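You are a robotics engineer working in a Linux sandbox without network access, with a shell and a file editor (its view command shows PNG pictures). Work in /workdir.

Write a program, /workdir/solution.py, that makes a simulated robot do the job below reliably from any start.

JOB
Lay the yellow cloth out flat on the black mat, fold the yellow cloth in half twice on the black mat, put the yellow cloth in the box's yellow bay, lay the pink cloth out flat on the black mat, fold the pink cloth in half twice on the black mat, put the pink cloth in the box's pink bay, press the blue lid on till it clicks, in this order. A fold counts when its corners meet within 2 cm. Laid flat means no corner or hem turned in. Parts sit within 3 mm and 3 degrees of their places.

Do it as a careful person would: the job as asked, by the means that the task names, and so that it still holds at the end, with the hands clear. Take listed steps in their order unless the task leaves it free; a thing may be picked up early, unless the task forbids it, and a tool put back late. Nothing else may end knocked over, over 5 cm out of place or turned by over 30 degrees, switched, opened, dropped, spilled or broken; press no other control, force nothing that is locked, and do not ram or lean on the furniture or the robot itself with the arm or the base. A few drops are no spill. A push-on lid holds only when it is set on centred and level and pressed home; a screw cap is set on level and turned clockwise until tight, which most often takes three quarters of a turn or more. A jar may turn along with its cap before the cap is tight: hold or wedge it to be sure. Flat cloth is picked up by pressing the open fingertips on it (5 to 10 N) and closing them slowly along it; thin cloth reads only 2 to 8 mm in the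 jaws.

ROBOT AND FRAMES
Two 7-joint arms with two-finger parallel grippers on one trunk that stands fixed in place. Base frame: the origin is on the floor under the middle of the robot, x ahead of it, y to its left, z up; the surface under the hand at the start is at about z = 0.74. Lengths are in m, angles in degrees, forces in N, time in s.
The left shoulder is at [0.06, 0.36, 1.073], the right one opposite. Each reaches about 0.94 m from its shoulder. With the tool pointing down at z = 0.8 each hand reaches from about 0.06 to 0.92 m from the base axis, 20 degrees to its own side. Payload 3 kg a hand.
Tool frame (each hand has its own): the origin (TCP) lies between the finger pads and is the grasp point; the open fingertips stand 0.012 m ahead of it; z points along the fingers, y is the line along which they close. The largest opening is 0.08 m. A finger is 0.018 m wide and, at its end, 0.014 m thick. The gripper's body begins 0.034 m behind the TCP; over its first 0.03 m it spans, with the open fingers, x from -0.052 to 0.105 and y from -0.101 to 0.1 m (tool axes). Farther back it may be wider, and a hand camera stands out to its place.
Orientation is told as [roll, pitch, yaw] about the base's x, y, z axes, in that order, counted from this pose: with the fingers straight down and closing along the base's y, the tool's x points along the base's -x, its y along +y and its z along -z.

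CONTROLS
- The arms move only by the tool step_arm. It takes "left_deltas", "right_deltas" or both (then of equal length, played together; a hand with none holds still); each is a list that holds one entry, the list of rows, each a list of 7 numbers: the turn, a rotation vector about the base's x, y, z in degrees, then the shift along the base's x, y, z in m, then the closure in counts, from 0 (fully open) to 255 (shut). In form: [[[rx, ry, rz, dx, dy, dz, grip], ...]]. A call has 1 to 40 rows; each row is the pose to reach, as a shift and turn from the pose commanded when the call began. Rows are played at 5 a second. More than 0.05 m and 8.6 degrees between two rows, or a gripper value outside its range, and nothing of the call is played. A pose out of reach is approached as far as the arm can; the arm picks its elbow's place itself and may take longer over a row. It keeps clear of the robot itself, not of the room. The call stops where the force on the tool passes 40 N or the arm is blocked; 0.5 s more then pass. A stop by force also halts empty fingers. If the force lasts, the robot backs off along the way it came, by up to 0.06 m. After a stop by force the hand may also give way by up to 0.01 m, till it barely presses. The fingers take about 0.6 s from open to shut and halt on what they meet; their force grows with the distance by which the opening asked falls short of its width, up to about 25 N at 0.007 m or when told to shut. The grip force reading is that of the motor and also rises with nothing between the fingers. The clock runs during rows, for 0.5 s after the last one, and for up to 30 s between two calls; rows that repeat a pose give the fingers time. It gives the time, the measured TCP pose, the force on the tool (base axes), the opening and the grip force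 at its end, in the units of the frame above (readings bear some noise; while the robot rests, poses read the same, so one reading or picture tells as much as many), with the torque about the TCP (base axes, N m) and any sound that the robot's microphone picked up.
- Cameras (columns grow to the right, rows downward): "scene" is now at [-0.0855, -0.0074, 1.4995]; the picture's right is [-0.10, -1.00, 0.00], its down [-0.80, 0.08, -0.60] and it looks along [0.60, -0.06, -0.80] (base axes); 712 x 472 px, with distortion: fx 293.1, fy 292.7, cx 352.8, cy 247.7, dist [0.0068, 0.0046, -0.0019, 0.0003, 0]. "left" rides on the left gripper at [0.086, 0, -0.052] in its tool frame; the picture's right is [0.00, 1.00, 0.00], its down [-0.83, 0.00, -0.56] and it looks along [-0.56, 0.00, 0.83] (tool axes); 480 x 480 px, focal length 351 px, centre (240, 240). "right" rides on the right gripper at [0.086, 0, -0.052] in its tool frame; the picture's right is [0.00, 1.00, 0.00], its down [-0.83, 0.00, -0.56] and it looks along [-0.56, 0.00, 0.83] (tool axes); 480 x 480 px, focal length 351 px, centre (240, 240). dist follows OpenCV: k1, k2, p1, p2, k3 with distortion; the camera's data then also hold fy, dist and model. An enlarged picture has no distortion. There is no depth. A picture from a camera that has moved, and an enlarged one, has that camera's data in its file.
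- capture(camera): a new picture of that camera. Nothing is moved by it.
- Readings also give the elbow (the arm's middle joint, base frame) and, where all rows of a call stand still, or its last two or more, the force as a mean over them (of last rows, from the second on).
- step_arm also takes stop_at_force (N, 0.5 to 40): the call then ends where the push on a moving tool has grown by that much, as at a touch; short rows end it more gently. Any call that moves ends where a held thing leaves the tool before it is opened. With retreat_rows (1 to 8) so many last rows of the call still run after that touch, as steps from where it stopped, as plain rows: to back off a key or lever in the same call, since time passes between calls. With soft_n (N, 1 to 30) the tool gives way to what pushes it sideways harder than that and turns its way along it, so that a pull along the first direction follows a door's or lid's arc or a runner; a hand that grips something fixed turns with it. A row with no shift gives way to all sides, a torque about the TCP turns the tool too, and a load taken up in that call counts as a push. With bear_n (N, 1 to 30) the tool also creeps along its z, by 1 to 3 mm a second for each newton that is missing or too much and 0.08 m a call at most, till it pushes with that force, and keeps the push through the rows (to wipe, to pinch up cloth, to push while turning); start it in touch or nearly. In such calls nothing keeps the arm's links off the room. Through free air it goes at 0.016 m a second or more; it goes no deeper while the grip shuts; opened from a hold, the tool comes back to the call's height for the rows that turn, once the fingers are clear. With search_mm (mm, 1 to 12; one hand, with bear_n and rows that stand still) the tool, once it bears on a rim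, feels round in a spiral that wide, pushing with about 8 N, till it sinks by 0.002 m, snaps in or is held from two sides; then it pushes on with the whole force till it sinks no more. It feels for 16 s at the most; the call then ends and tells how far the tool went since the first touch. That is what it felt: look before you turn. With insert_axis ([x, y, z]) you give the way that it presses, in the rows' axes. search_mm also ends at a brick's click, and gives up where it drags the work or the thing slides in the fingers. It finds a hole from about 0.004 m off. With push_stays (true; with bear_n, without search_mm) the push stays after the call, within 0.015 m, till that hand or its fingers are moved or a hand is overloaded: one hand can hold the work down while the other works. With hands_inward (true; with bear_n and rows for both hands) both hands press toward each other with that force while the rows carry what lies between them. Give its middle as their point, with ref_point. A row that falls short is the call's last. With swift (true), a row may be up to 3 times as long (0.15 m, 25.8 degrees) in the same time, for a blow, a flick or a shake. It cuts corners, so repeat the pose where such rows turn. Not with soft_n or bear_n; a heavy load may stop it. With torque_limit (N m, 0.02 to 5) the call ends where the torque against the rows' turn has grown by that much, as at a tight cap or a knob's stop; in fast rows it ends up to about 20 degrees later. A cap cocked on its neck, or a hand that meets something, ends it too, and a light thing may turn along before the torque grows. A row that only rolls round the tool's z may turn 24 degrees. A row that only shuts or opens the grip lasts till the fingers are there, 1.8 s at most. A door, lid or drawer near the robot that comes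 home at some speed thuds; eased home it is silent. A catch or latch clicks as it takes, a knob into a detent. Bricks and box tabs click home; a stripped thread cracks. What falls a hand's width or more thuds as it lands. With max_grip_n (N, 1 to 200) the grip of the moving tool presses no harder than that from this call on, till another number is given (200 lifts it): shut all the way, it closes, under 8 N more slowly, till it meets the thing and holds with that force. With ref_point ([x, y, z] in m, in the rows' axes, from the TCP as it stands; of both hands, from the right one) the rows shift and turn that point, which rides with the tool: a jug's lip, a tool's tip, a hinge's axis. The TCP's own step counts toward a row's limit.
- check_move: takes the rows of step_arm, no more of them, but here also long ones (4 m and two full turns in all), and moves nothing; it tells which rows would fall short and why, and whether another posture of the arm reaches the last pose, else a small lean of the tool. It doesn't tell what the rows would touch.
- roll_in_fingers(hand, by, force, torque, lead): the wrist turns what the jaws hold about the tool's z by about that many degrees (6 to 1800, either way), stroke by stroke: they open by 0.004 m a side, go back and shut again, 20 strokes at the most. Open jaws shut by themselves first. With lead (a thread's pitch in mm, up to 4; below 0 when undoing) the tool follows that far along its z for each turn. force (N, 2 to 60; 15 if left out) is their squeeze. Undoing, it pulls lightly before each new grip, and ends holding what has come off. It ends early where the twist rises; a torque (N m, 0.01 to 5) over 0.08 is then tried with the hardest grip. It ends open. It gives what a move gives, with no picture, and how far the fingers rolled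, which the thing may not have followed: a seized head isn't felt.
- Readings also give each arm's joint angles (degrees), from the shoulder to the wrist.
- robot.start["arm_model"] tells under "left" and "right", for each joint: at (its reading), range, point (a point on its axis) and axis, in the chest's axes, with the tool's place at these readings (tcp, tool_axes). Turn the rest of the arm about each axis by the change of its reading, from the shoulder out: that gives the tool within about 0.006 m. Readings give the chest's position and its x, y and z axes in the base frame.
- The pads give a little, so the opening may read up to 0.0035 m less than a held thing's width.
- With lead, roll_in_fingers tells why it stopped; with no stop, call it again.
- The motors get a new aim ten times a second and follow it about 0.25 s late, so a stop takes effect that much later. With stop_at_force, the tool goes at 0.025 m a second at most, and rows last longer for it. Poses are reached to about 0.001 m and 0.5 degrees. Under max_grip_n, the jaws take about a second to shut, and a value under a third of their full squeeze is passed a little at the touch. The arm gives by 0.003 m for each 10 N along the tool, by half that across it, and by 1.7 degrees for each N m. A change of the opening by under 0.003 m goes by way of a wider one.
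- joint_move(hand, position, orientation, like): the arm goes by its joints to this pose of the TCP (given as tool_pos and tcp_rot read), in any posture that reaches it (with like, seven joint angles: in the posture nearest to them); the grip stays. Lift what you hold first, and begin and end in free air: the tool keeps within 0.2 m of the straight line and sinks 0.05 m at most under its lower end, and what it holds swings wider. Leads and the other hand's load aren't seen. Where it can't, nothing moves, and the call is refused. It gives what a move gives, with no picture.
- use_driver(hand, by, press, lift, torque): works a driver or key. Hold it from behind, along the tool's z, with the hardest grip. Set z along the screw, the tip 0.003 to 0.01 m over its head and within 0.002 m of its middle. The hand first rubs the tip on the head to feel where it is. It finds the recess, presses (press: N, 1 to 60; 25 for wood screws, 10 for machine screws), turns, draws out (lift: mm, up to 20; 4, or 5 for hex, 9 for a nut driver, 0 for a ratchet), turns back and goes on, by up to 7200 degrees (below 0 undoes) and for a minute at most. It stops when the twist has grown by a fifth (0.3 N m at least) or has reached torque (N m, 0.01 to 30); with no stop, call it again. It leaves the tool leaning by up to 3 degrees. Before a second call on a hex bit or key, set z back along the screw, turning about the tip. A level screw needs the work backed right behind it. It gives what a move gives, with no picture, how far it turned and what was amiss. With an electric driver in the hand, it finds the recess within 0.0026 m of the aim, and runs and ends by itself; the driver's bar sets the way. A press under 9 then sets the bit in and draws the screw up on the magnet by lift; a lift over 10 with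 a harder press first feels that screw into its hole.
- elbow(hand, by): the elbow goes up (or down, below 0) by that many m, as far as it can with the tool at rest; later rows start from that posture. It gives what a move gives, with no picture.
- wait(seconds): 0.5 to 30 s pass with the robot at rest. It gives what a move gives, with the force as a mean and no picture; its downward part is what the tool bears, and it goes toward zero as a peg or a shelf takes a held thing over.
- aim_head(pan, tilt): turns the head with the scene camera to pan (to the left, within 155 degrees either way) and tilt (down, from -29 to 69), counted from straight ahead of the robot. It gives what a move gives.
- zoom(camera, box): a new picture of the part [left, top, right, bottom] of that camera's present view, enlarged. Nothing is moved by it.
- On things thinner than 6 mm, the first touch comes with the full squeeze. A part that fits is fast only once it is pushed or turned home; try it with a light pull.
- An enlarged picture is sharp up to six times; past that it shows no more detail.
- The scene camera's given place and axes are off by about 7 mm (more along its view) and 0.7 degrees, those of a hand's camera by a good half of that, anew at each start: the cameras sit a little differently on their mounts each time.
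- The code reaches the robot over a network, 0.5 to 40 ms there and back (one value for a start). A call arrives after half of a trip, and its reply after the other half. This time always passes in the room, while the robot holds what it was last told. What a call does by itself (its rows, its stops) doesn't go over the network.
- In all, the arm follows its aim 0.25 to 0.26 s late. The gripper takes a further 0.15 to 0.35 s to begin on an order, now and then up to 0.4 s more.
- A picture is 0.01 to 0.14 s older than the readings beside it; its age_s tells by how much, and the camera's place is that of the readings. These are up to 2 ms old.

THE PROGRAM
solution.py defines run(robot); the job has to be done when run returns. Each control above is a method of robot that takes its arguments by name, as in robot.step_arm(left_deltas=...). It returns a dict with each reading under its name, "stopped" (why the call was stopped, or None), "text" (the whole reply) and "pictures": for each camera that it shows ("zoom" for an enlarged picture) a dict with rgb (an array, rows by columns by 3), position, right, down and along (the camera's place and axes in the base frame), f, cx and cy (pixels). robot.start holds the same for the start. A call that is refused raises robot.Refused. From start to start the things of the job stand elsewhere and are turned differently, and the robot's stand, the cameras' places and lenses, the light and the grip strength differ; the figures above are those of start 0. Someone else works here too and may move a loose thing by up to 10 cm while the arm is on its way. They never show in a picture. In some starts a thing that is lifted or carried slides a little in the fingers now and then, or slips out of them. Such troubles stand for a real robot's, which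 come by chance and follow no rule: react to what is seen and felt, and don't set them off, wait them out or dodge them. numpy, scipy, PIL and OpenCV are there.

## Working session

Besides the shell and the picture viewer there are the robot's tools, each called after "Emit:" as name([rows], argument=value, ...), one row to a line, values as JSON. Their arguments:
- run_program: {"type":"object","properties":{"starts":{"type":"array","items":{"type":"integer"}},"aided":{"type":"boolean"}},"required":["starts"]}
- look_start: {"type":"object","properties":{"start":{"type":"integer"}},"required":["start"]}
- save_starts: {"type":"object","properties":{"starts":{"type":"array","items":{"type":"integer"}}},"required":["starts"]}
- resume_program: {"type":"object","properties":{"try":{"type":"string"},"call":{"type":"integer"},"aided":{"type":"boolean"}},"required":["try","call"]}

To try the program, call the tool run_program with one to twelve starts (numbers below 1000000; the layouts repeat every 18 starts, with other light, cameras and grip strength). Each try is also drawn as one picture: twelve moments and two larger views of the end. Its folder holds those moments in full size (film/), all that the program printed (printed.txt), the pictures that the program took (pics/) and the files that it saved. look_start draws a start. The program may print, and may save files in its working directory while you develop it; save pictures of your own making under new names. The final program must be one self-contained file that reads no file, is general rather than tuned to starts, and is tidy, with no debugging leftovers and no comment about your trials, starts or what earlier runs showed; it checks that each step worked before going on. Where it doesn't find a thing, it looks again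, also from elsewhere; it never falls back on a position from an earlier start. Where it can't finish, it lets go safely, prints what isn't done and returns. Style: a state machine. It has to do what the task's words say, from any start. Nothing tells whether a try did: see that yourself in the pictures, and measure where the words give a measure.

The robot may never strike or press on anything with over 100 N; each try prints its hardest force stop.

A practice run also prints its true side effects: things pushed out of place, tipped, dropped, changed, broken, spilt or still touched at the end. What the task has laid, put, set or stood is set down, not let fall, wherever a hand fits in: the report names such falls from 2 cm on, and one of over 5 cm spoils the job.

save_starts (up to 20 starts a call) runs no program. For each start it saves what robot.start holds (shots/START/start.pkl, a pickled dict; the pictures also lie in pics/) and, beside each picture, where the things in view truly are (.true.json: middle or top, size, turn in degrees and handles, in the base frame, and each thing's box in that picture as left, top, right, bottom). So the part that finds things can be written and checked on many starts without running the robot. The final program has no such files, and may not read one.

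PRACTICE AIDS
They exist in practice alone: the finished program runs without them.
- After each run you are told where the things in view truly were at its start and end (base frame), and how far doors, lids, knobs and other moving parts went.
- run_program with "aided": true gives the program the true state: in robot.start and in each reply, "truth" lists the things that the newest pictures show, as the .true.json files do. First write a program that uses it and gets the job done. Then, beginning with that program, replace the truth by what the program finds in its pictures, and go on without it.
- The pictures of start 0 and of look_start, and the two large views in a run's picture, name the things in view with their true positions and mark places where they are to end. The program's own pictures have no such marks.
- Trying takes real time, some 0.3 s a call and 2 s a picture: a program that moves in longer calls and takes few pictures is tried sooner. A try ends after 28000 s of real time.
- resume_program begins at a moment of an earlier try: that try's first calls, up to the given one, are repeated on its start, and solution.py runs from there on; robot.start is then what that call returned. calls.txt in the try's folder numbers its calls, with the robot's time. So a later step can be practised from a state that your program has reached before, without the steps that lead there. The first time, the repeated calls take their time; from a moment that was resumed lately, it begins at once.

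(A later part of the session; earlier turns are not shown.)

```bash
cd /workdir; sed -n 1500,1900p solution.py
```

```text
        self.arms.set_gap({h: gap for h in hands})
        self.lift_off(hands)

    def put_down(self):
        """After a mishap: lay whatever cloth is still held on the mat, let go and rise."""
        arms, hands = self.arms, self.holding()
        if hands and max(arms.aim[h][2] for h in hands) > PINCH_Z + 0.03:
            for h in set(HANDS) - set(hands):
                arms.move({h: [arms.shifted(h, dz=0.05), parked(h)]})
            middle = np.mean([arms.aim[h][:2] for h in hands], 0)
            way = unit(np.mean([SHOULDER[h][:2] for h in hands], 0) - self.table.mat.centre)
            top = 1.09 if len(hands) == 1 else 1.0
            for place, z in ((middle, top), (self.table.mat.centre - 0.18 * way, top),
                             (self.table.mat.centre + 0.13 * way, PINCH_Z + 0.008)):
                shift = place - np.mean([arms.aim[h][:2] for h in hands], 0)
                stage = {h: within_reach(h, pose(arms.aim[h][:2] + shift, z, arms.aim[h][5])) for h in hands}
                arms.move(stage) or arms.move(stage)
        arms.set_gap({h: max(arms.gap[h], 0.036) for h in HANDS})
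        arms.move({h: arms.shifted(h, dz=max(0.86 - arms.aim[h][2], 0.0)) for h in HANDS})

    # ---- laying flat

    def shake(self, hands, heights):
        arms = self.arms
        arms.play({h: [arms.shifted(h, dz=dz) for dz in heights] for h in hands}, swift=True)

    def drag(self, hand, grip, tip):
        """Lift the cloth by one tip and trail it across the mat."""
        _, hang, laid = self.table.plan_trail(hand, grip.yaw, tip.out)
        self.pinch({hand: pose(grip.xy, PINCH_Z, grip.yaw)}, {hand: grip.gap}, {hand: -0.012 * tip.out})
        lifted = within_reach(hand, pose(off_shoulder(hand, grip.xy * 0.8 + hang[:2] * 0.2), 1.05, grip.yaw))
        self.carry([{hand: lifted}, {hand: hang}], step=0.07, turn=16, swift=True)
        self.shake([hand], (0.07, -0.03, 0.07, -0.03, 0.07, 0, 0, 0))
        self.carry([{hand: above(laid, 0.008)}, {hand: laid}])
        self.release([hand])

    def stretch(self, pair, limit=0.31):
        """Draw the hands apart till the cloth is taut between them."""
        arms = self.arms
        line = arms.aim["left"][:3] - arms.aim["right"][:3]
        grow = unit(line) * (limit - np.linalg.norm(line)) / 2
        arms.move({h: arms.shifted(h, *(SIDE[h] * grow)) for h in HANDS}, step=0.01, stop_at_force=1.5)
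        pair.span = dist(arms.aim["left"][:2], arms.aim["right"][:2]) - 0.003
        if len(self.holding()) < 2:
            raise Mishap("the cloth slipped from a hand")

    def spread(self, pair, way, body, gentle):
        """Lift the cloth by two tips, stretch it, shake it out and trail it along the mat."""
        table, grips, yaw = self.table, pair.grips, self.table.mat.yaw
        forward = way * direction(yaw)
        end = table.landing_for(pair, way)
        self.pinch(pair.pinches(), {h: grips[h].gap for h in HANDS},
                   {h: 0.01 * unit(body - grips[h].xy) for h in HANDS})
        pair.span -= 0.003
        self.carry(pair.swing(end - TRAIL * forward, yaw, (0.1, 0.27)))
        self.stretch(pair)
        wider = table.landing_for(pair, way)
        end = table.mat.at([0.03 * way, 0.03]) if wider is None else wider
        if not gentle:
            self.carry([pair.at(end - TRAIL * forward, yaw, 0.27)])
            self.shake(HANDS, (0.06, -0.02, 0.06, -0.02, 0.04, 0, 0))
        last = [pair.at(end + forward * ahead, yaw, height) for ahead, height in ((0.012, 0.038), (0.0, 0.012))]
        self.carry([pair.at(end - TRAIL * forward, yaw, 0.245),
                    *({h: leaned(p, forward, LANDING_LEAN) for h, p in stage.items()} for stage in last)])
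        self.release(HANDS)

    def slide(self, first, last, gap=0.0, push=4):
        """Press the fingertips on the cloth and draw it along."""
        arms = self.arms
        self.set_jaws({h: gap for h in first})
        self.go_to({h: above(p, 0.06) for h, p in first.items()})
        self.set_fingertips(first, push)
        for _ in range(3):
            if arms.move({h: above(p, arms.aim[h][2] - p[2]) for h, p in last.items()}, step=0.008, bear_n=push):
                break
        self.lift_off(first)

    def unfold(self, hand, poses, gaps, out):
        """Turn a corner that lies on the cloth back out with one finger, and press its crease flat."""
        arms = self.arms
        self.set_jaws({hand: 0.0})
        self.go_to({hand: above(poses[0], 0.06)})
        self.set_fingertips({hand: poses[0]}, 4)
        rise = arms.aim[hand][2] - poses[0][2]
        arms.play({hand: [above(p, rise) for p in poses]}, {hand: gaps[1:] + gaps[-1:]}, bear_n=4, max_grip_n=200)
        rise, pin = arms.aim[hand][2] - poses[-1][2], poses[0][:2]
        arms.play({hand: [above(skimming(pin, out, poses[0][5], gaps[-1], hover), rise)
                          for hover in (0.0015, 0.0, -0.0008, -0.0008)]}, bear_n=6)
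        self.lift_off([hand])

    # ---- folding

    def fold_square(self, sight):
        """Lift the flat cloth by its middle line so that its halves hang, and trail them down on the mat.

        The strip comes to lie aslant, with its open side to the left.
        """
        arms, half, ridge = self.arms, CLOTH_SIZE / 2, FOLD_GAP / 2
        left, right = sight.side_middles(0)
        across = unit(left - right)
        pair = Pair({"left": Grip(left - across * 0.012), "right": Grip(right + across * 0.012)})
        self.pinch(pair.pinches(), {h: FOLD_GAP for h in HANDS}, {h: -0.004 * SIDE[h] * across for h in HANDS})
        forward, top = -direction(FIRST_FOLD_YAW), half - ridge + 0.032
        end = self.table.mat.centre + [0, 0.004] + forward * (half / 2 - ridge + 0.011)
        self.carry([pair.at(pair.centre, pair.yaw, top)], step=0.03)
        self.carry(pair.swing(end - forward * (top + 0.04), FIRST_FOLD_YAW, (top, top))[1:], rest=3)
        self.carry([pair.at(end - forward * short, FIRST_FOLD_YAW, height)
                    for short, height in ((0.015, 0.028), (0.002, 0.016), (0.0, 0.008))], step=0.025)
        arms.set_gap({h: 0.024 for h in HANDS})
        arms.move({h: [arms.shifted(h, *(forward * ahead), up)
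                       for ahead, up in ((ridge - 0.011, 0.01), (ridge - 0.002, 0.03), (ridge, 0.08))] for h in HANDS})

    def scoop(self, point, out, reach, lean, bare=0.0):
        """Hold layered cloth down with one finger while the other sweeps in under its edge; the thickness taken.

        With `bare`, the holding finger first draws the top layer back so far, so that the lower one stands out.
        """
        arms, gap, push = self.arms, reach + 0.007, 6
        level = pose(point + out * (gap / 2 - reach), PINCH_Z + 0.002, wrap(heading(out) + 90, 180))
        first = level + [*(out * bare), 0.001, 0, 0, 0] if bare else leaned(level, -out, lean)
        self.set_jaws({"right": gap})
        self.go_to({"right": above(first, 0.07)})
        self.set_fingertips({"right": first}, push / 2 if bare else push)
        if bare:
            level[2] = arms.aim["right"][2]
            arms.move({"right": [level] * 2}, step=0.004, bear_n=push / 2)
            arms.play({"right": [leaned(above(level, -0.001), -out, lean)] * 3}, bear_n=push)
        self.work_jaws_along("right", 0.012, -out * (gap - 0.008) / 2, push)
        self.work_jaws(["right"], 0.0, push, 2 * CLOTH_GRIP_N)
        if "right" not in self.holding():
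            raise Mishap("the cloth's edge was missed")
        return arms.width("right")

    def fold_strip(self, sight, attempt):
        """Carry the strip's end that lies toward the box over to its other end; False if it was laid back.

        Each attempt scoops the end up in another way. The last one goes on even with a thin hold.
        """
        arms, strip = self.arms, Rectangle.around(sight.edge, SECOND_FOLD_YAW)
        reach, lean, bare = END_SCOOPS[attempt]
        out = strip.axes[0]
        near, far = (edge_toward(sight.edge, strip.centre, sense * out) for sense in (1, -1))
        radius, yaw = dist(near, far) / 2 - reach, wrap(heading(out) + 90, 180)

        def over(along, height, degrees):
            return leaned(pose((near + far) / 2 - out * along, PINCH_Z + height, yaw), -out, degrees)

        if self.scoop(near, out, reach, lean, bare) < BOTH_LAYERS and attempt + 1 < len(END_SCOOPS):
            arms.move({"right": arms.shifted("right", *(out * reach / 3), 0.012)})
            self.release(["right"], 0.04)
            return False
        arc = ((0.012 - radius, 0.022), (-0.4 * radius, 0.045), (0.0, 0.05), (0.6 * radius, 0.04),
               (radius + 0.002, 0.016))
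        self.carry([{"right": over(along, height, 4)} for along, height in arc], step=0.02)
        arms.set_gap({"right": 0.045})
        arms.move({"right": [over(radius + along, height, 8)
                             for along, height in ((0.035, 0.018), (0.06, 0.022), (0.065, 0.08))]}, step=0.015)
        return True

    def nudge_corner(self, packet):
        """Draw the packet's top layer taut toward its loose corner; the light touch slips once it is."""
        out = unit(packet.axes.sum(0))
        start, yaw = packet.corner - 0.04 * out, wrap(heading(out), 180, -45)
        self.slide(*({"left": above(trailing(place, yaw, out, SLIDE_LEAN), 0.005)}
                     for place in (start, start + 0.012 * out)), push=2.5)

    def shift_layers(self, packet):
        """Stroke the packet's upper half the way that brings the corners together."""
        shift = unit(packet.wanted_shift) * min(np.linalg.norm(packet.wanted_shift) - 0.002, 0.04)
        start = packet.centre + 0.015 * (packet.axes[1] - packet.axes[0])
        z, yaw = packet.z + TIP, wrap(heading(packet.axes[1]), 180)
        self.slide(*({"right": pose(place, z, yaw)} for place in (start, start + shift)))

    # ---- stowing

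    def stow(self, packet, bay):
        """Let the packet hang from its last fold, trail it over the box's wall into the bay, and lay the fold over."""
        arms, out, course = self.arms, -packet.axes[0], unit(bay.axes[1] * (bay.axes[1] @ (bay.centre - packet.centre)))
        self.scoop(edge_toward(packet.edge, packet.centre, out), out, PACKET_REACH, lean=3.5)
        held = arms.aim["right"]
        yaw = held[5] + wrap(heading(course) - heading(out))

        def over_bay(path):
            return [pose(bay.centre + course * along, FLOOR_Z + TIP + height, yaw) for along, height in path]

        rise = [pose(held[:2] - out * back, PINCH_Z + height, held[5])
                for back, height in ((0.01, 0.05), (0.03, 0.108))]
        self.carry([{"right": p} for p in rise + over_bay(WAY_INTO_BAY[:1])], step=0.025, rest=3)
        self.carry([{"right": p} for p in over_bay(WAY_INTO_BAY[1:])], step=0.025)
        arms.set_gap({"right": 0.02})
        arms.move({"right": over_bay(WAY_OUT_OF_BAY)}, step=0.015)

    def fetch(self, sight):
        """Pinch the cloth up wherever there is room for the fingers, and bring it to the mat."""
        arms, box = self.arms, self.table.box
        inside = -np.min([bay_of(box, colour).outside(sight.cells) for colour in BAY_PLACE], 0)
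        room = np.maximum(box.outside(sight.cells), inside)
        depth = sight.grid.read(ndimage.distance_transform_edt(sight.cover), sight.cells) * sight.grid.cell
        place = sight.cells[np.argmax(np.minimum(room, 0.045) * 3 + np.minimum(depth, 0.04))]
        hand = "left" if place[1] > self.table.mat.centre[1] else "right"
        p = within_reach(hand, pose(place, PINCH_Z, wrap(box.yaw, 180)))
        self.set_jaws({hand: PINCH_GAP})
        self.go_to({hand: above(p, 0.1)})
        arms.move({hand: above(p, -0.004)}, step=0.02, stop_at_force=3)
        self.touch_down([hand])
        self.close_on_cloth([hand])
        if hand not in self.holding():
            raise Mishap("a pinch came up empty")
        self.carry([{hand: within_reach(hand, pose(off_shoulder(hand, place), 1.09, p[5]))}])
        self.put_down()


# ---------------------------------------------------------------- handling the lid

HANDLE_GAP = 0.06
HANDLE_WIDTH = (0.015, 0.026)
CARRY_Z = 0.82
PLUG_SIZE = np.array([0.341, 0.167])
LID_PRESS_N = 30


class LidHandler(Explorer):
    """Takes the lid by its handle and presses it on the box."""

    def holds_lid(self):
        return self.arms.gap["right"] == 0 and HANDLE_WIDTH[0] < self.arms.width("right") < HANDLE_WIDTH[1]

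    def take_lid(self, lid):
        """Feel for the lid's top on both sides of its handle, and grip the handle just above it."""
        arms, grasp = self.arms, drawn_back(lid, TIP)
        arms.set_gap({"right": HANDLE_GAP}, max_grip_n=200)
        self.go_to({"right": drawn_back(grasp, 0.12)}, rest=2)
        if not still_there(self.eyes.capture("right"), lid):
            raise Mishap("the lid has been moved")
        arms.go({"right": drawn_back(grasp, 0.04)})
        if not arms.move({"right": drawn_back(grasp, 0.009)}, step=0.01, stop_at_force=3):
            raise Mishap("the fingers met something above the lid")
        arms.move({"right": drawn_back(grasp, -0.008)}, step=0.002, stop_at_force=3)
        arms.move({"right": drawn_back(arms.aim["right"], 0.003)})
        arms.play({"right": [arms.aim["right"]] * 3}, {"right": [0.0] * 3})
        if not self.holds_lid():
            raise Mishap("the lid's handle was missed")

    def carry_lid(self, way, **options):
        done = self.arms.move({"right": way}, **options)
        if not self.holds_lid():
            raise Mishap("the lid slipped from the hand")
        return done

    def bring_lid(self, place, yaw):
        """Carry the lid level, just over the height of the box's rim, to a place."""
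        now = self.arms.aim["right"]
        self.carry_lid(pose(now, max(CARRY_Z, now[2] + 0.01), now[5]), step=0.02, rest=1)
        self.carry_lid(pose(place, CARRY_Z, yaw), step=0.03, rest=2)

    def lower_lid(self, depth, push):
        """Lower the lid till it touches; the hand's height there."""
        if self.carry_lid(self.arms.shifted("right", dz=-depth), step=0.003, stop_at_force=push):
            raise Mishap("the lid met nothing to rest on")
        return self.arms.measured("right")[2]

    def seat_lid(self):
        """Dip one corner of the lid's plug into the box, draw it up to the end wall and the side wall, and level it."""
        box = Rectangle(self.table.box.centre, wrap(self.table.box.yaw, 180), BOX_SIZE)
        clear, past = 0.007, 0.004
        self.bring_lid(box.at([-clear, clear]), box.yaw)
        on_rim = self.lower_lid(0.022, 6)

        def tipped(along, across, pitch, roll, depth=0.004):
            drop = np.sin(np.radians([pitch, roll])) @ PLUG_SIZE / 2
            return pose(box.at([along, across]), on_rim + drop - depth, box.yaw, pitch, roll)

        self.carry_lid([tipped(-clear, clear, 0, 0, -0.005), tipped(-clear, clear, 1.5, 2.5, -0.001)])
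        for stage in ((-clear, clear, 1.5, 2.5), (past, clear, 1.5, 2.5), (past, clear, 0, 2.5), (past, -past, 0, 2.5),
                      (past, -past, 0, 0)):
            self.carry_lid(tipped(*stage), step=0.003, turn=0.6, stop_at_force=10)
        sunk = on_rim - self.lower_lid(0.008, 5)
        if sunk < 0.0035:
            raise Mishap("the lid found no seat")
        self.carry_lid(tipped(-0.001, 0.001, 0, 0, sunk - 0.001), step=0.003, stop_at_force=10)

    def press_home(self):
        """Push the lid down till it clicks; whether it did."""
        arms = self.arms
        for push in (LID_PRESS_N / 2, LID_PRESS_N, LID_PRESS_N):
            if not self.clicked():
                arms.play({"right": [arms.aim["right"]] * 4}, bear_n=push)
        return self.clicked()

    def clicked(self):
        return "snap" in self.arms.heard or "click" in self.arms.heard

    def leave_lid(self):
        arms = self.arms
        arms.set_gap({"right": HANDLE_GAP})
        arms.move({"right": arms.shifted("right", dz=0.06)})

    def press_on_handle(self):
        """Let the lid settle by itself, and push on its handle with the shut fingers; whether it clicked."""
        arms = self.arms
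        self.leave_lid()
        arms.set_gap({"right": 0.0})
        arms.move({"right": arms.shifted("right", dz=-0.05)}, step=0.004, stop_at_force=4)
        return self.press_home()

    def lay_lid_aside(self):
        self.bring_lid(self.table.mat.centre, wrap(self.table.box.yaw, 180))
        self.carry_lid(self.arms.shifted("right", dz=-0.04))
        self.lower_lid(0.03, 4)
        self.leave_lid()


class Worker(ClothHandler, LidHandler):
    """All the robot's skills."""


# ---------------------------------------------------------------- judging a cloth and choosing the next move

CORNERS_MEET = 0.019
CORNER_ASTRAY = 0.028


def side_lengths(corners):
    return np.linalg.norm(corners - np.roll(corners, 1, 0), axis=1)


def lies_on(mat, sight):
    return mat.outside(sight.edge).max() < -0.002


def is_flat(sight):
    """Whether the cloth shows as a whole square with four real corners."""
    if sight.area < 0.055:
        return False
    tips = sight.corners_by(0)
    corners = np.array([tip.xy for tip in tips])
    sides = side_lengths(corners)
    stray = np.min([np.abs(cross(unit(corners[k] - corners[k - 1]), sight.edge - corners[k])) for k in range(4)], 0)
    skew = abs(dist(corners[0], corners[2]) - dist(corners[1], corners[3]))
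    return (stray.max() < 0.007 and np.ptp(sides) < 0.01 and sides.min() > 0.24 and skew < 0.015
            and min(tip.belief for tip in tips) > 0.3)


def is_strip(sight):
    """Whether the outline is that of a cloth folded once, corner on corner."""
    width, length = sorted(sight.rectangle.size)
    return 0.118 < width < 0.137 and 0.245 < length < 0.27 and sight.area > 0.9 * width * length


def is_packet(sight):
    """Whether the outline is that of a cloth folded twice, corner on corner."""
    size = sight.rectangle.size
    return 0.12 < size.min() and size.max() < 0.14 and sight.area > 0.92 * size.prod()


def choose_slide(table, sight):
    """The slide that promises to smooth the cloth most, or None."""
    options = []
    for belief, a, b in sight.edges():
        plan = belief > 0.4 and dist(a.xy, b.xy) > 0.22 and table.plan_slide(sight, a, b)
        if plan:
            first, last = (np.mean([poses[h][:2] for h in HANDS], 0) for poses in plan)
            shortfall = CLOTH_SIZE - sight.area / dist(a.xy, b.xy)
            options.append((belief + 8 * dist(first, last) + 10 * shortfall - abs(plan[0]["left"][5] + 90) / 200, plan))
    return max(options, key=lambda option: option[0])[1] if options else None


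def turned_corner(sight):
    """The one corner that keeps the cloth from lying flat, or None."""
    ear = sight.worst_corner() if sight.area > 0.061 else None
    return ear if ear and 0.006 < ear.depth < 0.032 else None


def is_roll(sight):
    """Whether the cloth lies pleated or rolled along its weave, with no hem free to take."""
    width, length = sorted(sight.rectangle.size)
    return width < 0.125 and 0.2 < length < 0.3 and all(belief < 0.7 for belief, _, _ in sight.edges())


def choose_spread(table, sight, tried):
    """The two tips most likely to be the ends of one hem, as (pair, way), or None."""
    options = [(belief, a, b) for belief, a, b in sight.edges() if dist(a.xy, b.xy) > 0.125]
    options += [(np.interp(dist(a.xy, b.xy), [0.24, 0.32], [0.15, 0.3]), a, b)
                for a, b in itertools.combinations(sight.tips, 2) if dist(a.xy, b.xy) > 0.24]
    options = [(value * (0.35 if was_tried(a, tried) and was_tried(b, tried) else 1.0), a, b)
               for value, a, b in options]
    best, chosen = 0.0, None
    for value, a, b in sorted(options, key=lambda option: -option[0])[:6]:
        plan = value >= max(best, 0.15) and table.plan_spread(sight, a, b)
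        if plan and value * (1.1 - 0.07 * plan[0]) > best:
            best, chosen = value * (1.1 - 0.07 * plan[0]), plan[1:]
    return chosen


def choose_turn_over(table, sight, ear):
    """The spread by a hem away from an ear that lays the cloth on its other side, as (pair, way), or None."""
    corners = sight.corners_by(0)
    hems = [(a, b) for a, b in zip(corners, corners[1:] + corners[:1])
            if min(dist(a.xy, ear.corner), dist(b.xy, ear.corner)) > 0.1]
    plans = [plan for a, b in hems if (plan := table.plan_spread(sight, a, b, side=-1.0))]
    return min(plans, key=lambda plan: plan[0])[1:] if plans else None
```

```bash
cd /workdir; sed -n 1900,2200p solution.py
```

```text
    return min(plans, key=lambda plan: plan[0])[1:] if plans else None


def choose_drag(table, sight, tips, tried):
    """The tip most likely to be a corner, as (hand, grip, tip), or None."""
    def promise(tip):
        return tip.belief + 2 * dist(tip.xy, sight.centre) - 0.7 * was_tried(tip, tried)

    for tip in sorted(tips, key=promise, reverse=True):
        plan = table.plan_drag(sight, tip)
        if plan:
            return (*plan, tip)
    return None


def was_tried(tip, places):
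    return any(dist(tip.xy, place) < 0.055 for place in places)


# ---------------------------------------------------------------- the job

MOST_TURNOVERS = 3


def extent(sight):
    return "{:.0f} by {:.0f} mm".format(*(1000 * sight.rectangle.size))


class Job:
    """The state machine: each state does or checks one step and names the next state."""

    MOST_PASSES = {"survey": 3, "begin_cloth": 3, "flatten": 110, "fold_once": 14, "check_strip": 36,
                   "fold_again": 28, "check_packet": 24, "check_corners": 40, "stow": 10, "check_bay": 24,
                   "close_box": 16, "check_lid": 4}
    AFTER_MISHAP = {"fold_once": "flatten", "fold_again": "check_strip", "check_corners": "check_packet",
                    "stow": "check_packet"}

    def __init__(self, robot):
        self.robot = robot
        self.worker = Worker(robot)
        self.cloths = ["yellow", "pink"]
        self.closed = False
        self.flaws = set()
        self.turnovers = 0
        self.passes = collections.Counter()
        self.sight = None
        self.packet = None
        self.place = None
        self.record = Record()

    def run(self):
        state = "survey"
        while state:
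            self.passes[state] += 1
            if self.passes[state] > self.MOST_PASSES[state]:
                break
            try:
                state = getattr(self, state)()
            except (Mishap, self.robot.Refused, *UNREADABLE) as trouble:
                self.tell(f"trouble in {state}: {trouble}")
                self.let_go()
                state = self.AFTER_MISHAP.get(state, state)
        self.report()

    def let_go(self):
        """Set down whatever is held and raise the hands."""
        worker, self.sight = self.worker, None
        self.record.mishaps += 1
        try:
            if not self.cloths and worker.holds_lid():
                worker.lay_lid_aside()
            worker.put_down()
            worker.limber_up(HANDS)
        except (Mishap, self.robot.Refused) as trouble:
            self.tell(f"trouble in letting go: {trouble}")

    def tell(self, news):
        print(f"{self.worker.arms.reply['time_s']:7.1f} s  {news}")

    def report(self):
        undone = sorted(self.flaws)
        undone += [f"folding the {colour} cloth and putting it in its bay" for colour in self.cloths]
        undone += [] if self.closed else ["pressing the lid on"]
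        print("Not done: " + "; ".join(undone) if undone else "Done: both cloths are folded and boxed, the lid is on.")

    def look(self):
        """Look at the cloth in work, first where it is expected."""
        place, self.place = self.worker.table.mat.centre if self.place is None else self.place, None
        self.sight = self.worker.find_cloth(self.cloths[0], place)
        self.worker.limber_up(list(filter(self.worker.arms.cramped, HANDS)))
        return self.sight

    def look_for_lid(self):
        hint = None if self.place is None else Rectangle(self.place, self.worker.table.box.yaw, BOX_SIZE)
        self.place = None
        return self.worker.find_lid(hint)

    # ---- the states

    def survey(self):
        worker = self.worker
        worker.table = Table(worker.find_mat(), None)
        worker.table.box = worker.find_box()
        return "begin_cloth"

    def begin_cloth(self):
        self.record, self.turnovers = Record(), 0
        self.sight = self.worker.find_cloth(self.cloths[0])
        return "flatten"

    def flatten(self):
        """One move toward a flat cloth on the mat."""
        sight, self.sight = self.sight or self.look(), None
        ear = turned_corner(sight)
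        hopeless = ear and self.turnovers == MOST_TURNOVERS and self.record.remedies == ["turn over"]
        if (is_flat(sight) or hopeless) and lies_on(self.worker.table.mat, sight) and self.record.mishaps < 3:
            self.flaws |= {f"turning out one corner of the {self.cloths[0]} cloth"} if hopeless else set()
            self.sight = sight
            self.tell(f"the {self.cloths[0]} cloth is laid out, {extent(sight)}")
            return "fold_once"
        self.place = sight.centre
        self.tell(f"the {self.cloths[0]} cloth is not flat yet, it covers {1e4 * sight.area:.0f} cm2")
        if not (ear and self.turn_out(ear, sight) or self.smooth(sight)):
            self.lay_anew(sight)
        self.place = None
        return "flatten"

    def turn_out(self, ear, sight):
        """Try the next remedy on a turned corner; False if none is left."""
        worker, table, remedies = self.worker, self.worker.table, self.record.remedies
        while remedies:
            remedy = remedies.pop(0)
            if remedy == "stroke" and (plan := table.plan_stroke(ear)):
                worker.slide(*plan)
                return True
            if remedy == "unfold" and (plan := table.plan_unfold(ear)):
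                worker.unfold(*plan, ear.out)
                return True
            if (remedy == "turn over" and self.turnovers < MOST_TURNOVERS
                    and (plan := choose_turn_over(table, sight, ear))):
                self.turnovers += 1
                self.record = Record()
                self.record.remedies.remove("stroke")
                worker.spread(*plan, sight.centre, gentle=True)
                return True
        return False

    def smooth(self, sight):
        """Draw a nearly flat cloth along the mat; False if that promises nothing."""
        slide = self.record.worth_sliding(sight.area) and choose_slide(self.worker.table, sight)
        if slide:
            self.record.slides.append(sight.area)
            self.worker.slide(*slide)
        return bool(slide)

    def lay_anew(self, sight):
        """Lift the cloth by the best hold that it offers, and lay it on the mat."""
        worker, table, last = self.worker, self.worker.table, self.record
        record = self.record = Record()
        tried = [] if last.slides else last.tried
        free = table.box.outside(sight.cells).min() > -0.01
        rolled = free and tried and not last.plucked and is_roll(sight)
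        pluck = rolled and choose_drag(table, sight, sight.flanks(), tried)
        areas = last.areas + [sight.area]
        stalled = len(areas) > 4 and max(areas[-4:]) < max(areas[:-4]) + 0.004
        if spread := free and not pluck and not stalled and choose_spread(table, sight, tried):
            record.tried, record.areas = [grip.xy for grip in spread[0].grips.values()], areas
            worker.spread(*spread, sight.centre, gentle=sight.area > 0.048)
            record.tried = [worker.arms.aim[h][:2] for h in HANDS]
        elif drag := pluck or free and choose_drag(table, sight, sight.tips, tried):
            record.tried, record.plucked = [drag[1].xy], bool(pluck)
            worker.drag(*drag)
            record.tried = [worker.arms.aim[drag[0]][:2]]
        else:
            worker.fetch(sight)

    def fold_once(self):
        self.worker.fold_square(self.sight)
        self.record = Record()
        return "check_strip"

    def check_strip(self):
        sight = self.look()
        self.tell(f"after the first fold it is {extent(sight)}")
        good = is_strip(sight) and lies_on(self.worker.table.mat, sight)
        return "fold_again" if good and self.record.mishaps < 3 else "flatten"

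    def fold_again(self):
        if not self.worker.fold_strip(self.sight, self.record.scoops):
            self.tell("the hold on the strip's end was too thin for both layers")
            self.record.scoops += 1
            return "check_strip"
        self.record = Record()
        return "check_packet"

    def check_packet(self):
        sight = self.look()
        self.place = sight.centre
        self.tell(f"after the second fold it is {extent(sight)}")
        good = is_packet(sight) and lies_on(self.worker.table.mat, sight)
        return "check_corners" if good and self.record.mishaps < 4 else "flatten"

    def check_corners(self):
        self.packet = self.worker.look_at_packet(self.cloths[0], self.place, MAT_Z, SECOND_FOLD_YAW + 180)
        self.sight, self.place = None, self.packet.centre
        self.tell(f"on the mat its corners lie within {1000 * self.packet.spread:.0f} mm")
        if self.packet.lag.max() > 0.006 and not self.record.nudged:
            self.record.nudged = True
            self.worker.nudge_corner(self.packet)
            return "check_corners"
        if self.packet.spread < CORNER_ASTRAY and self.neaten(self.packet, 0.015):
            return "check_corners"
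        return "stow" if self.packet.spread < CORNERS_MEET else "flatten"

    def neaten(self, packet, enough):
        """Stroke the corners of a packet closer together; False if they need no more, or got their share."""
        worthwhile = np.linalg.norm(packet.wanted_shift) > 0.008 and packet.spread > enough and self.record.strokes < 3
        if worthwhile:
            self.record.strokes += 1
            self.worker.shift_layers(packet)
        return worthwhile

    def stow(self):
        worker = self.worker
        worker.table.box = worker.find_box(worker.table.box)
        worker.stow(self.packet, bay_of(worker.table.box, self.cloths[0]))
        self.record = Record()
        return "check_bay"

    def check_bay(self):
        worker, colour = self.worker, self.cloths[0]
        with contextlib.suppress(Mishap):
            worker.table.box = worker.find_box(worker.table.box)
        bay = bay_of(worker.table.box, colour)
        self.place = bay.centre
        if not lies_in_bay(worker.look_down(bay.centre, FLOOR_Z, bay.yaw), bay, colour):
            return "flatten"
        packet = worker.look_at_packet(colour, bay.centre, FLOOR_Z, wrap(bay.yaw + 90, 180, 90))
        self.tell(f"in the bay its corners lie within {1000 * packet.spread:.0f} mm")
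        if self.neaten(packet, 0.012):
            return "check_bay"
        if packet.spread > CORNERS_MEET:
            return "flatten"
        self.cloths.pop(0)
        self.passes.clear()
        self.place = None
        return "begin_cloth" if self.cloths else "close_box"

    def close_box(self):
        worker = self.worker
        lid = self.look_for_lid()
        if lid[2] > PLATE_Z + 0.012:
            worker.take_lid(lid)
            worker.lay_lid_aside()
            self.place = worker.table.mat.centre
            return "close_box"
        worker.table.box = worker.find_box(worker.table.box)
        worker.take_lid(lid)
        worker.arms.heard = ""
        worker.seat_lid()
        clicked = worker.press_home() or worker.press_on_handle()
        worker.leave_lid()
        self.place = worker.table.box.centre
        return "check_lid" if clicked else "close_box"

    def check_lid(self):
        lid, box = self.look_for_lid(), self.worker.table.box
        if abs(lid[2] - HOME_PLATE_Z) > 0.008 or lid[3:5].any():
            return "close_box"
        self.closed = True
        self.worker.go_to({})
        return None


class Record:
    """What has been tried on the cloth since its last step forward."""

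    def __init__(self):
        self.tried = []
        self.areas = []
        self.slides = []
        self.remedies = ["stroke", "unfold", "unfold", "turn over"]
        self.plucked = False
        self.scoops = 0
        self.nudged = False
        self.strokes = 0
        self.mishaps = 0

    def worth_sliding(self, area):
        """Whether the cloth is open enough for a slide, and the slides so far have helped."""
        gaining = not self.slides or (len(self.slides) < 3 and area > min(self.slides[-1] + 0.001, 0.061))
        return area > 0.047 and gaining


def run(robot):
    Job(robot).run()
```

```bash
cd /workdir; grep -H "corners lie within" runs/1[34]*/printed.txt | awk '{v=$(NF-1); if (v>=15) print}' | sed 's#runs/##; s#/printed.txt:##' | tail -60; cat dev/sights.py; cat dev/corners.py; cat dev/fin.sh
```

```text
142_start105  411.3 s  in the bay its corners lie within 21 mm
142_start105  885.6 s  in the bay its corners lie within 28 mm
142_start114  447.2 s  in the bay its corners lie within 19 mm
142_start114  667.4 s  in the bay its corners lie within 19 mm
143_start106  270.0 s  in the bay its corners lie within 16 mm
143_start106  281.8 s  in the bay its corners lie within 15 mm
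143_start106  295.3 s  in the bay its corners lie within 17 mm
143_start106  308.3 s  in the bay its corners lie within 17 mm
143_start106  541.0 s  in the bay its corners lie within 23 mm
143_start107  412.1 s  on the mat its corners lie within 31 mm
143_start107  425.0 s  on the mat its corners lie within 31 mm
143_start107  435.2 s  on the mat its corners lie within 24 mm
143_start107  444.6 s  on the mat its corners lie within 16 mm
143_start107  480.4 s  in the bay its corners lie within 25 mm
143_start107  492.8 s  in the bay its corners lie within 16 mm
143_start107  505.1 s  in the bay its corners lie within 18 mm
143_start107  517.1 s  in the bay its corners lie within 18 mm
143_start117 1796.5 s  in the bay its corners lie within 30 mm
143_start117 2410.0 s  in the bay its corners lie within 22 mm
143_start119  818.7 s  on the mat its corners lie within 16 mm
143_start119  861.7 s  in the bay its corners lie within 23 mm
143_start119 1149.5 s  in the bay its corners lie within 18 mm
144_start117  354.5 s  on the mat its corners lie within 21 mm
144_start117  367.3 s  on the mat its corners lie within 19 mm
145_start112  711.9 s  in the bay its corners lie within 17 mm
145_start115  613.0 s  in the bay its corners lie within 18 mm
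145_start115  623.8 s  in the bay its corners lie within 19 mm
145_start115 1524.5 s  on the mat its corners lie within 20 mm
145_start115 1537.0 s  on the mat its corners lie within 16 mm
145_start115 1574.6 s  in the bay its corners lie within 19 mm
145_start115 1585.2 s  in the bay its corners lie within 55 mm
145_start116  683.9 s  in the bay its corners lie within 18 mm
145_start116  695.8 s  in the bay its corners lie within 15 mm
145_start125  382.3 s  in the bay its corners lie within 15 mm
145_start125  859.5 s  on the mat its corners lie within 18 mm
145_start125  897.7 s  in the bay its corners lie within 27 mm
import sys, re, json, glob, os, copy
import numpy as np, cv2
from lib import *
import lib
def view(f, cam='x'):
    j = json.load(open(f[:-4] + '.json')); j['rgb'] = cv2.imread(f)[..., ::-1]; return View(cam, j, np.zeros(6))
class Run:
    def __init__(s, d):
        s.d = d; s.calls = [(int(c[0]), float(c[1]), c[3]) for c in (l.split() for l in open(d + '/calls.txt'))]
        s.pics = dict(zip([c[0] for c in s.calls if c[2] in ('capture', 'zoom')], sorted(glob.glob(d + '/pics/*.png'), key=lambda f: int(os.path.basename(f).split('_')[0]))[3:]))
        s.lines = [(float(m[1]), m[2]) for l in open(d + '/printed.txt') if (m := re.match(r'\s*([\d.]+) s  (.*)', l))]
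        s.eyes = Eyes(None); ks = sorted(s.pics); cams = ['scene', 'left', 'right', 'left', 'right']
        mat = spot_mat(view(s.pics[ks[0]], 'scene'))
        s.mat = calibrate(s.eyes, [view(s.pics[k], c) for k, c in zip(ks[2:7], cams)], mat)
    def group(s, t):
        calls = s.calls; n = [n for n, tt, k in calls if tt <= t + 0.06][-1]
        while calls[n - 1][2] != 'step_arm' or n >= len(calls) or calls[n][2] != 'capture': n -= 1
        grp = []; n += 1
        while n <= len(calls) and calls[n - 1][2] in ('capture', 'zoom'): grp.append(n); n += 1
        return grp
    def sight(s, t, colour):
        grp = s.group(t); caps = [k for k in grp if s.calls[k - 1][2] == 'capture']; zs = [k for k in grp if k not in caps]
        s.eyes.zoom = lambda cam, box: view(s.pics[zs.pop(0)], cam)
        views = []
        for k in caps:
            cam = s.pics[k].split('_')[-1][:-4]; w = view(s.pics[k], cam); w.correct(s.eyes.error[cam])
            views.append(s.eyes.sharpen(w, cloth_mask(w, colour, (w.eye[2] - MAT_Z) / w.focal[0])))
        return Sight(views, colour)
def montage(ims, cols, size=None):
    if size: ims = [cv2.resize(i, (size, size), interpolation=cv2.INTER_AREA) for i in ims]
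    ims = ims + [np.zeros_like(ims[0])] * (-len(ims) % cols)
    cv2.imwrite('/workdir/dev/m.png', np.vstack([np.hstack(ims[i:i + cols]) for i in range(0, len(ims), cols)])[..., ::-1])
from sights import *
ims = []
for d in sys.argv[2:]:
    r = Run(d)
    for t, text in r.lines:
        if 'laid out' in text or (sys.argv[1] == 'all' and re.search(r'covers 6[1-9]', text)):
            s = r.sight(t, text.split()[1]); print(d, t, is_flat(s)); ear = s.worst_corner()
            tip = min(s.corners_by(0), key=lambda t: dist(t.xy, ear.corner)); sg = np.mean([rim.corner_signs(tip) for rim in s.rims], 0)
            print('    ear %.1f' % (1000 * ear.depth), sg.round(4), 'h %.1f' % (tip.height * 1000))
            for v in s.views:
                im = v.from_above(Grid(ear.corner - ear.out * 0.025, 0.035, 0.0002), MAT_Z + 0.003).copy()
                cv2.putText(im, '%s %.0f e%.1f b%.2f' % (d.split('start')[1], t, 1000 * ear.depth, tip.belief), (5, 180), 0, 0.7, (0, 255, 255) if 'laid' in text else (255, 255, 255), 2); ims.append(im)
montage(ims, 6, 300)
#!/bin/bash
cd /workdir/dev
cat p1_core.py p2_cloth.py p3_box.py p4_plan.py p5_hands.py p6_judge.py p8_run.py | grep -v '# DEV$' > ../solution.py
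python3 -m py_compile ../solution.py && ! grep -n 'trace\|DEV\|draw_' ../solution.py
```

```bash
cd /workdir; cat runs/145_start115/printed.txt | tail -32; nproc; cat dev/key.py
```

```text
 1073.7 s  after the second fold it is 142 by 131 mm
 1073.7 s  the pink cloth is not flat yet, it covers 173 cm2
 1099.2 s  the pink cloth is not flat yet, it covers 255 cm2
 1144.0 s  the pink cloth is not flat yet, it covers 297 cm2
 1185.8 s  the pink cloth is not flat yet, it covers 529 cm2
 1204.5 s  the pink cloth is not flat yet, it covers 604 cm2
 1219.4 s  the pink cloth is not flat yet, it covers 623 cm2
 1232.1 s  the pink cloth is not flat yet, it covers 625 cm2
 1247.3 s  the pink cloth is not flat yet, it covers 626 cm2
 1262.5 s  the pink cloth is not flat yet, it covers 626 cm2
 1287.4 s  the pink cloth is not flat yet, it covers 580 cm2
 1309.8 s  the pink cloth is not flat yet, it covers 578 cm2
 1348.4 s  the pink cloth is not flat yet, it covers 502 cm2
 1363.9 s  the pink cloth is not flat yet, it covers 537 cm2
 1377.3 s  the pink cloth is not flat yet, it covers 557 cm2
 1396.3 s  the pink cloth is not flat yet, it covers 555 cm2
 1422.2 s  the pink cloth is not flat yet, it covers 580 cm2
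 1437.1 s  the pink cloth is laid out, 257 by 259 mm
 1464.1 s  after the first fold it is 260 by 126 mm
 1481.1 s  the hold on the strip's end was too thin for both layers
 1483.0 s  after the first fold it is 258 by 124 mm
 1496.9 s  the hold on the strip's end was too thin for both layers
 1498.9 s  after the first fold it is 263 by 124 mm
 1522.0 s  after the second fold it is 130 by 129 mm
 1524.5 s  on the mat its corners lie within 20 mm
 1537.0 s  on the mat its corners lie within 16 mm
 1546.0 s  on the mat its corners lie within 14 mm
 1574.6 s  in the bay its corners lie within 19 mm
 1585.2 s  in the bay its corners lie within 55 mm
 1597.3 s  in the bay its corners lie within 14 mm
 1608.2 s  in the bay its corners lie within 14 mm
Done: both cloths are folded and boxed, the lid is on.
2
import sys, re, json, glob, os
import numpy as np, cv2
sys.path.insert(0, '/workdir/dev/old'); from final_a import *
def view(f):
    j = json.load(open(f[:-4] + '.json')); j['rgb'] = cv2.imread(f)[..., ::-1]; return View('x', j, np.zeros(6))
def frames(d, pattern):
    calls = [l.split() for l in open(d + '/calls.txt')]
    calls = [(int(c[0]), float(c[1]), c[3]) for c in calls]
    pics = dict(zip([c[0] for c in calls if c[2] in ('capture', 'zoom')], sorted(glob.glob(d + '/pics/*.png'), key=lambda f: int(os.path.basename(f).split('_')[0]))[3:]))
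    lines = [m for l in open(d + '/printed.txt') if (m := re.match(r'\s*([\d.]+) s  (.*)', l))]
    out = []
    for i, m in enumerate(lines):
        t, text = float(m[1]), m[2]
        nxt = lines[i + 1][2] if i + 1 < len(lines) else ''
        if pattern == 'key':
            later = [x[2] for x in lines[i + 1:] if 'laid out' in x[2]]
            if not (('laid out' in text and not (later and later[0][:8] == text[:8])) or ('first fold' in text and 'second' in nxt) or ('corners' in text and text[:10] != nxt[:10])): continue
        elif '-' in pattern:
            a, b = map(float, pattern.split('-'))
            if not a <= t <= b or 'trouble' in text: continue
        elif not re.search(pattern, text): continue
        ns = [n for n, tt, k in calls if tt <= t + 0.06]
        n = ns[-1]
        while calls[n - 1][2] != 'step_arm' or n >= len(calls) or calls[n][2] != 'capture': n -= 1
        grp = []
        n += 1
        while n <= len(calls) and calls[n - 1][2] in ('capture', 'zoom'): grp.append(n); n += 1
        if 'corners' in text:
            v = view(pics[grp[-1]]); c = v.on_plane([[240, 240]], 0.748)[0]; g = Grid(c, 0.1, 0.0004); im = v.from_above(g, 0.748).copy(); bar = 50
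        else:
            caps = [k for k in grp if calls[k - 1][2] == 'capture']; first = caps[0]; last = caps[1] if len(caps) > 1 else grp[-1] + 1
            v = view(pics[first]); zs = [view(pics[k]) for k in range(first + 1, last)]
            c = np.mean([z.on_plane([[240, 240]], 0.745)[0] for z in zs] or [v.on_plane([[240, 240]], 0.745)[0]], 0)
            g = Grid(c, 0.175, 0.0007); im = v.from_above(g, 0.745).copy(); bar = 29
            for z in zs:
                mk = z.from_above(g, 0.745, np.full(z.rgb.shape[:2], 255, np.uint8)) > 250; im[mk] = z.from_above(g, 0.745)[mk]
        cv2.line(im, (10, 490), (10 + bar, 490), (0, 255, 0), 3)
        cv2.putText(im, '%s %.0f %s' % (d.split('start')[1], t, ' '.join(re.findall(r'\d+', text.replace('cm2', '')))), (5, 20), 0, 0.7, (0, 255, 255), 2)
        out.append(im)
    return out
pattern, cols, size = sys.argv[1], int(sys.argv[2]), int(sys.argv[3])
ims = [cv2.resize(i, (size, size), interpolation=cv2.INTER_AREA) for d in sys.argv[4:] for i in frames(d, pattern)]
ims += [np.zeros_like(ims[0])] * (-len(ims) % cols)
cv2.imwrite('/workdir/dev/m.png', np.vstack([np.hstack(ims[i:i + cols]) for i in range(0, len(ims), cols)])[..., ::-1])
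```

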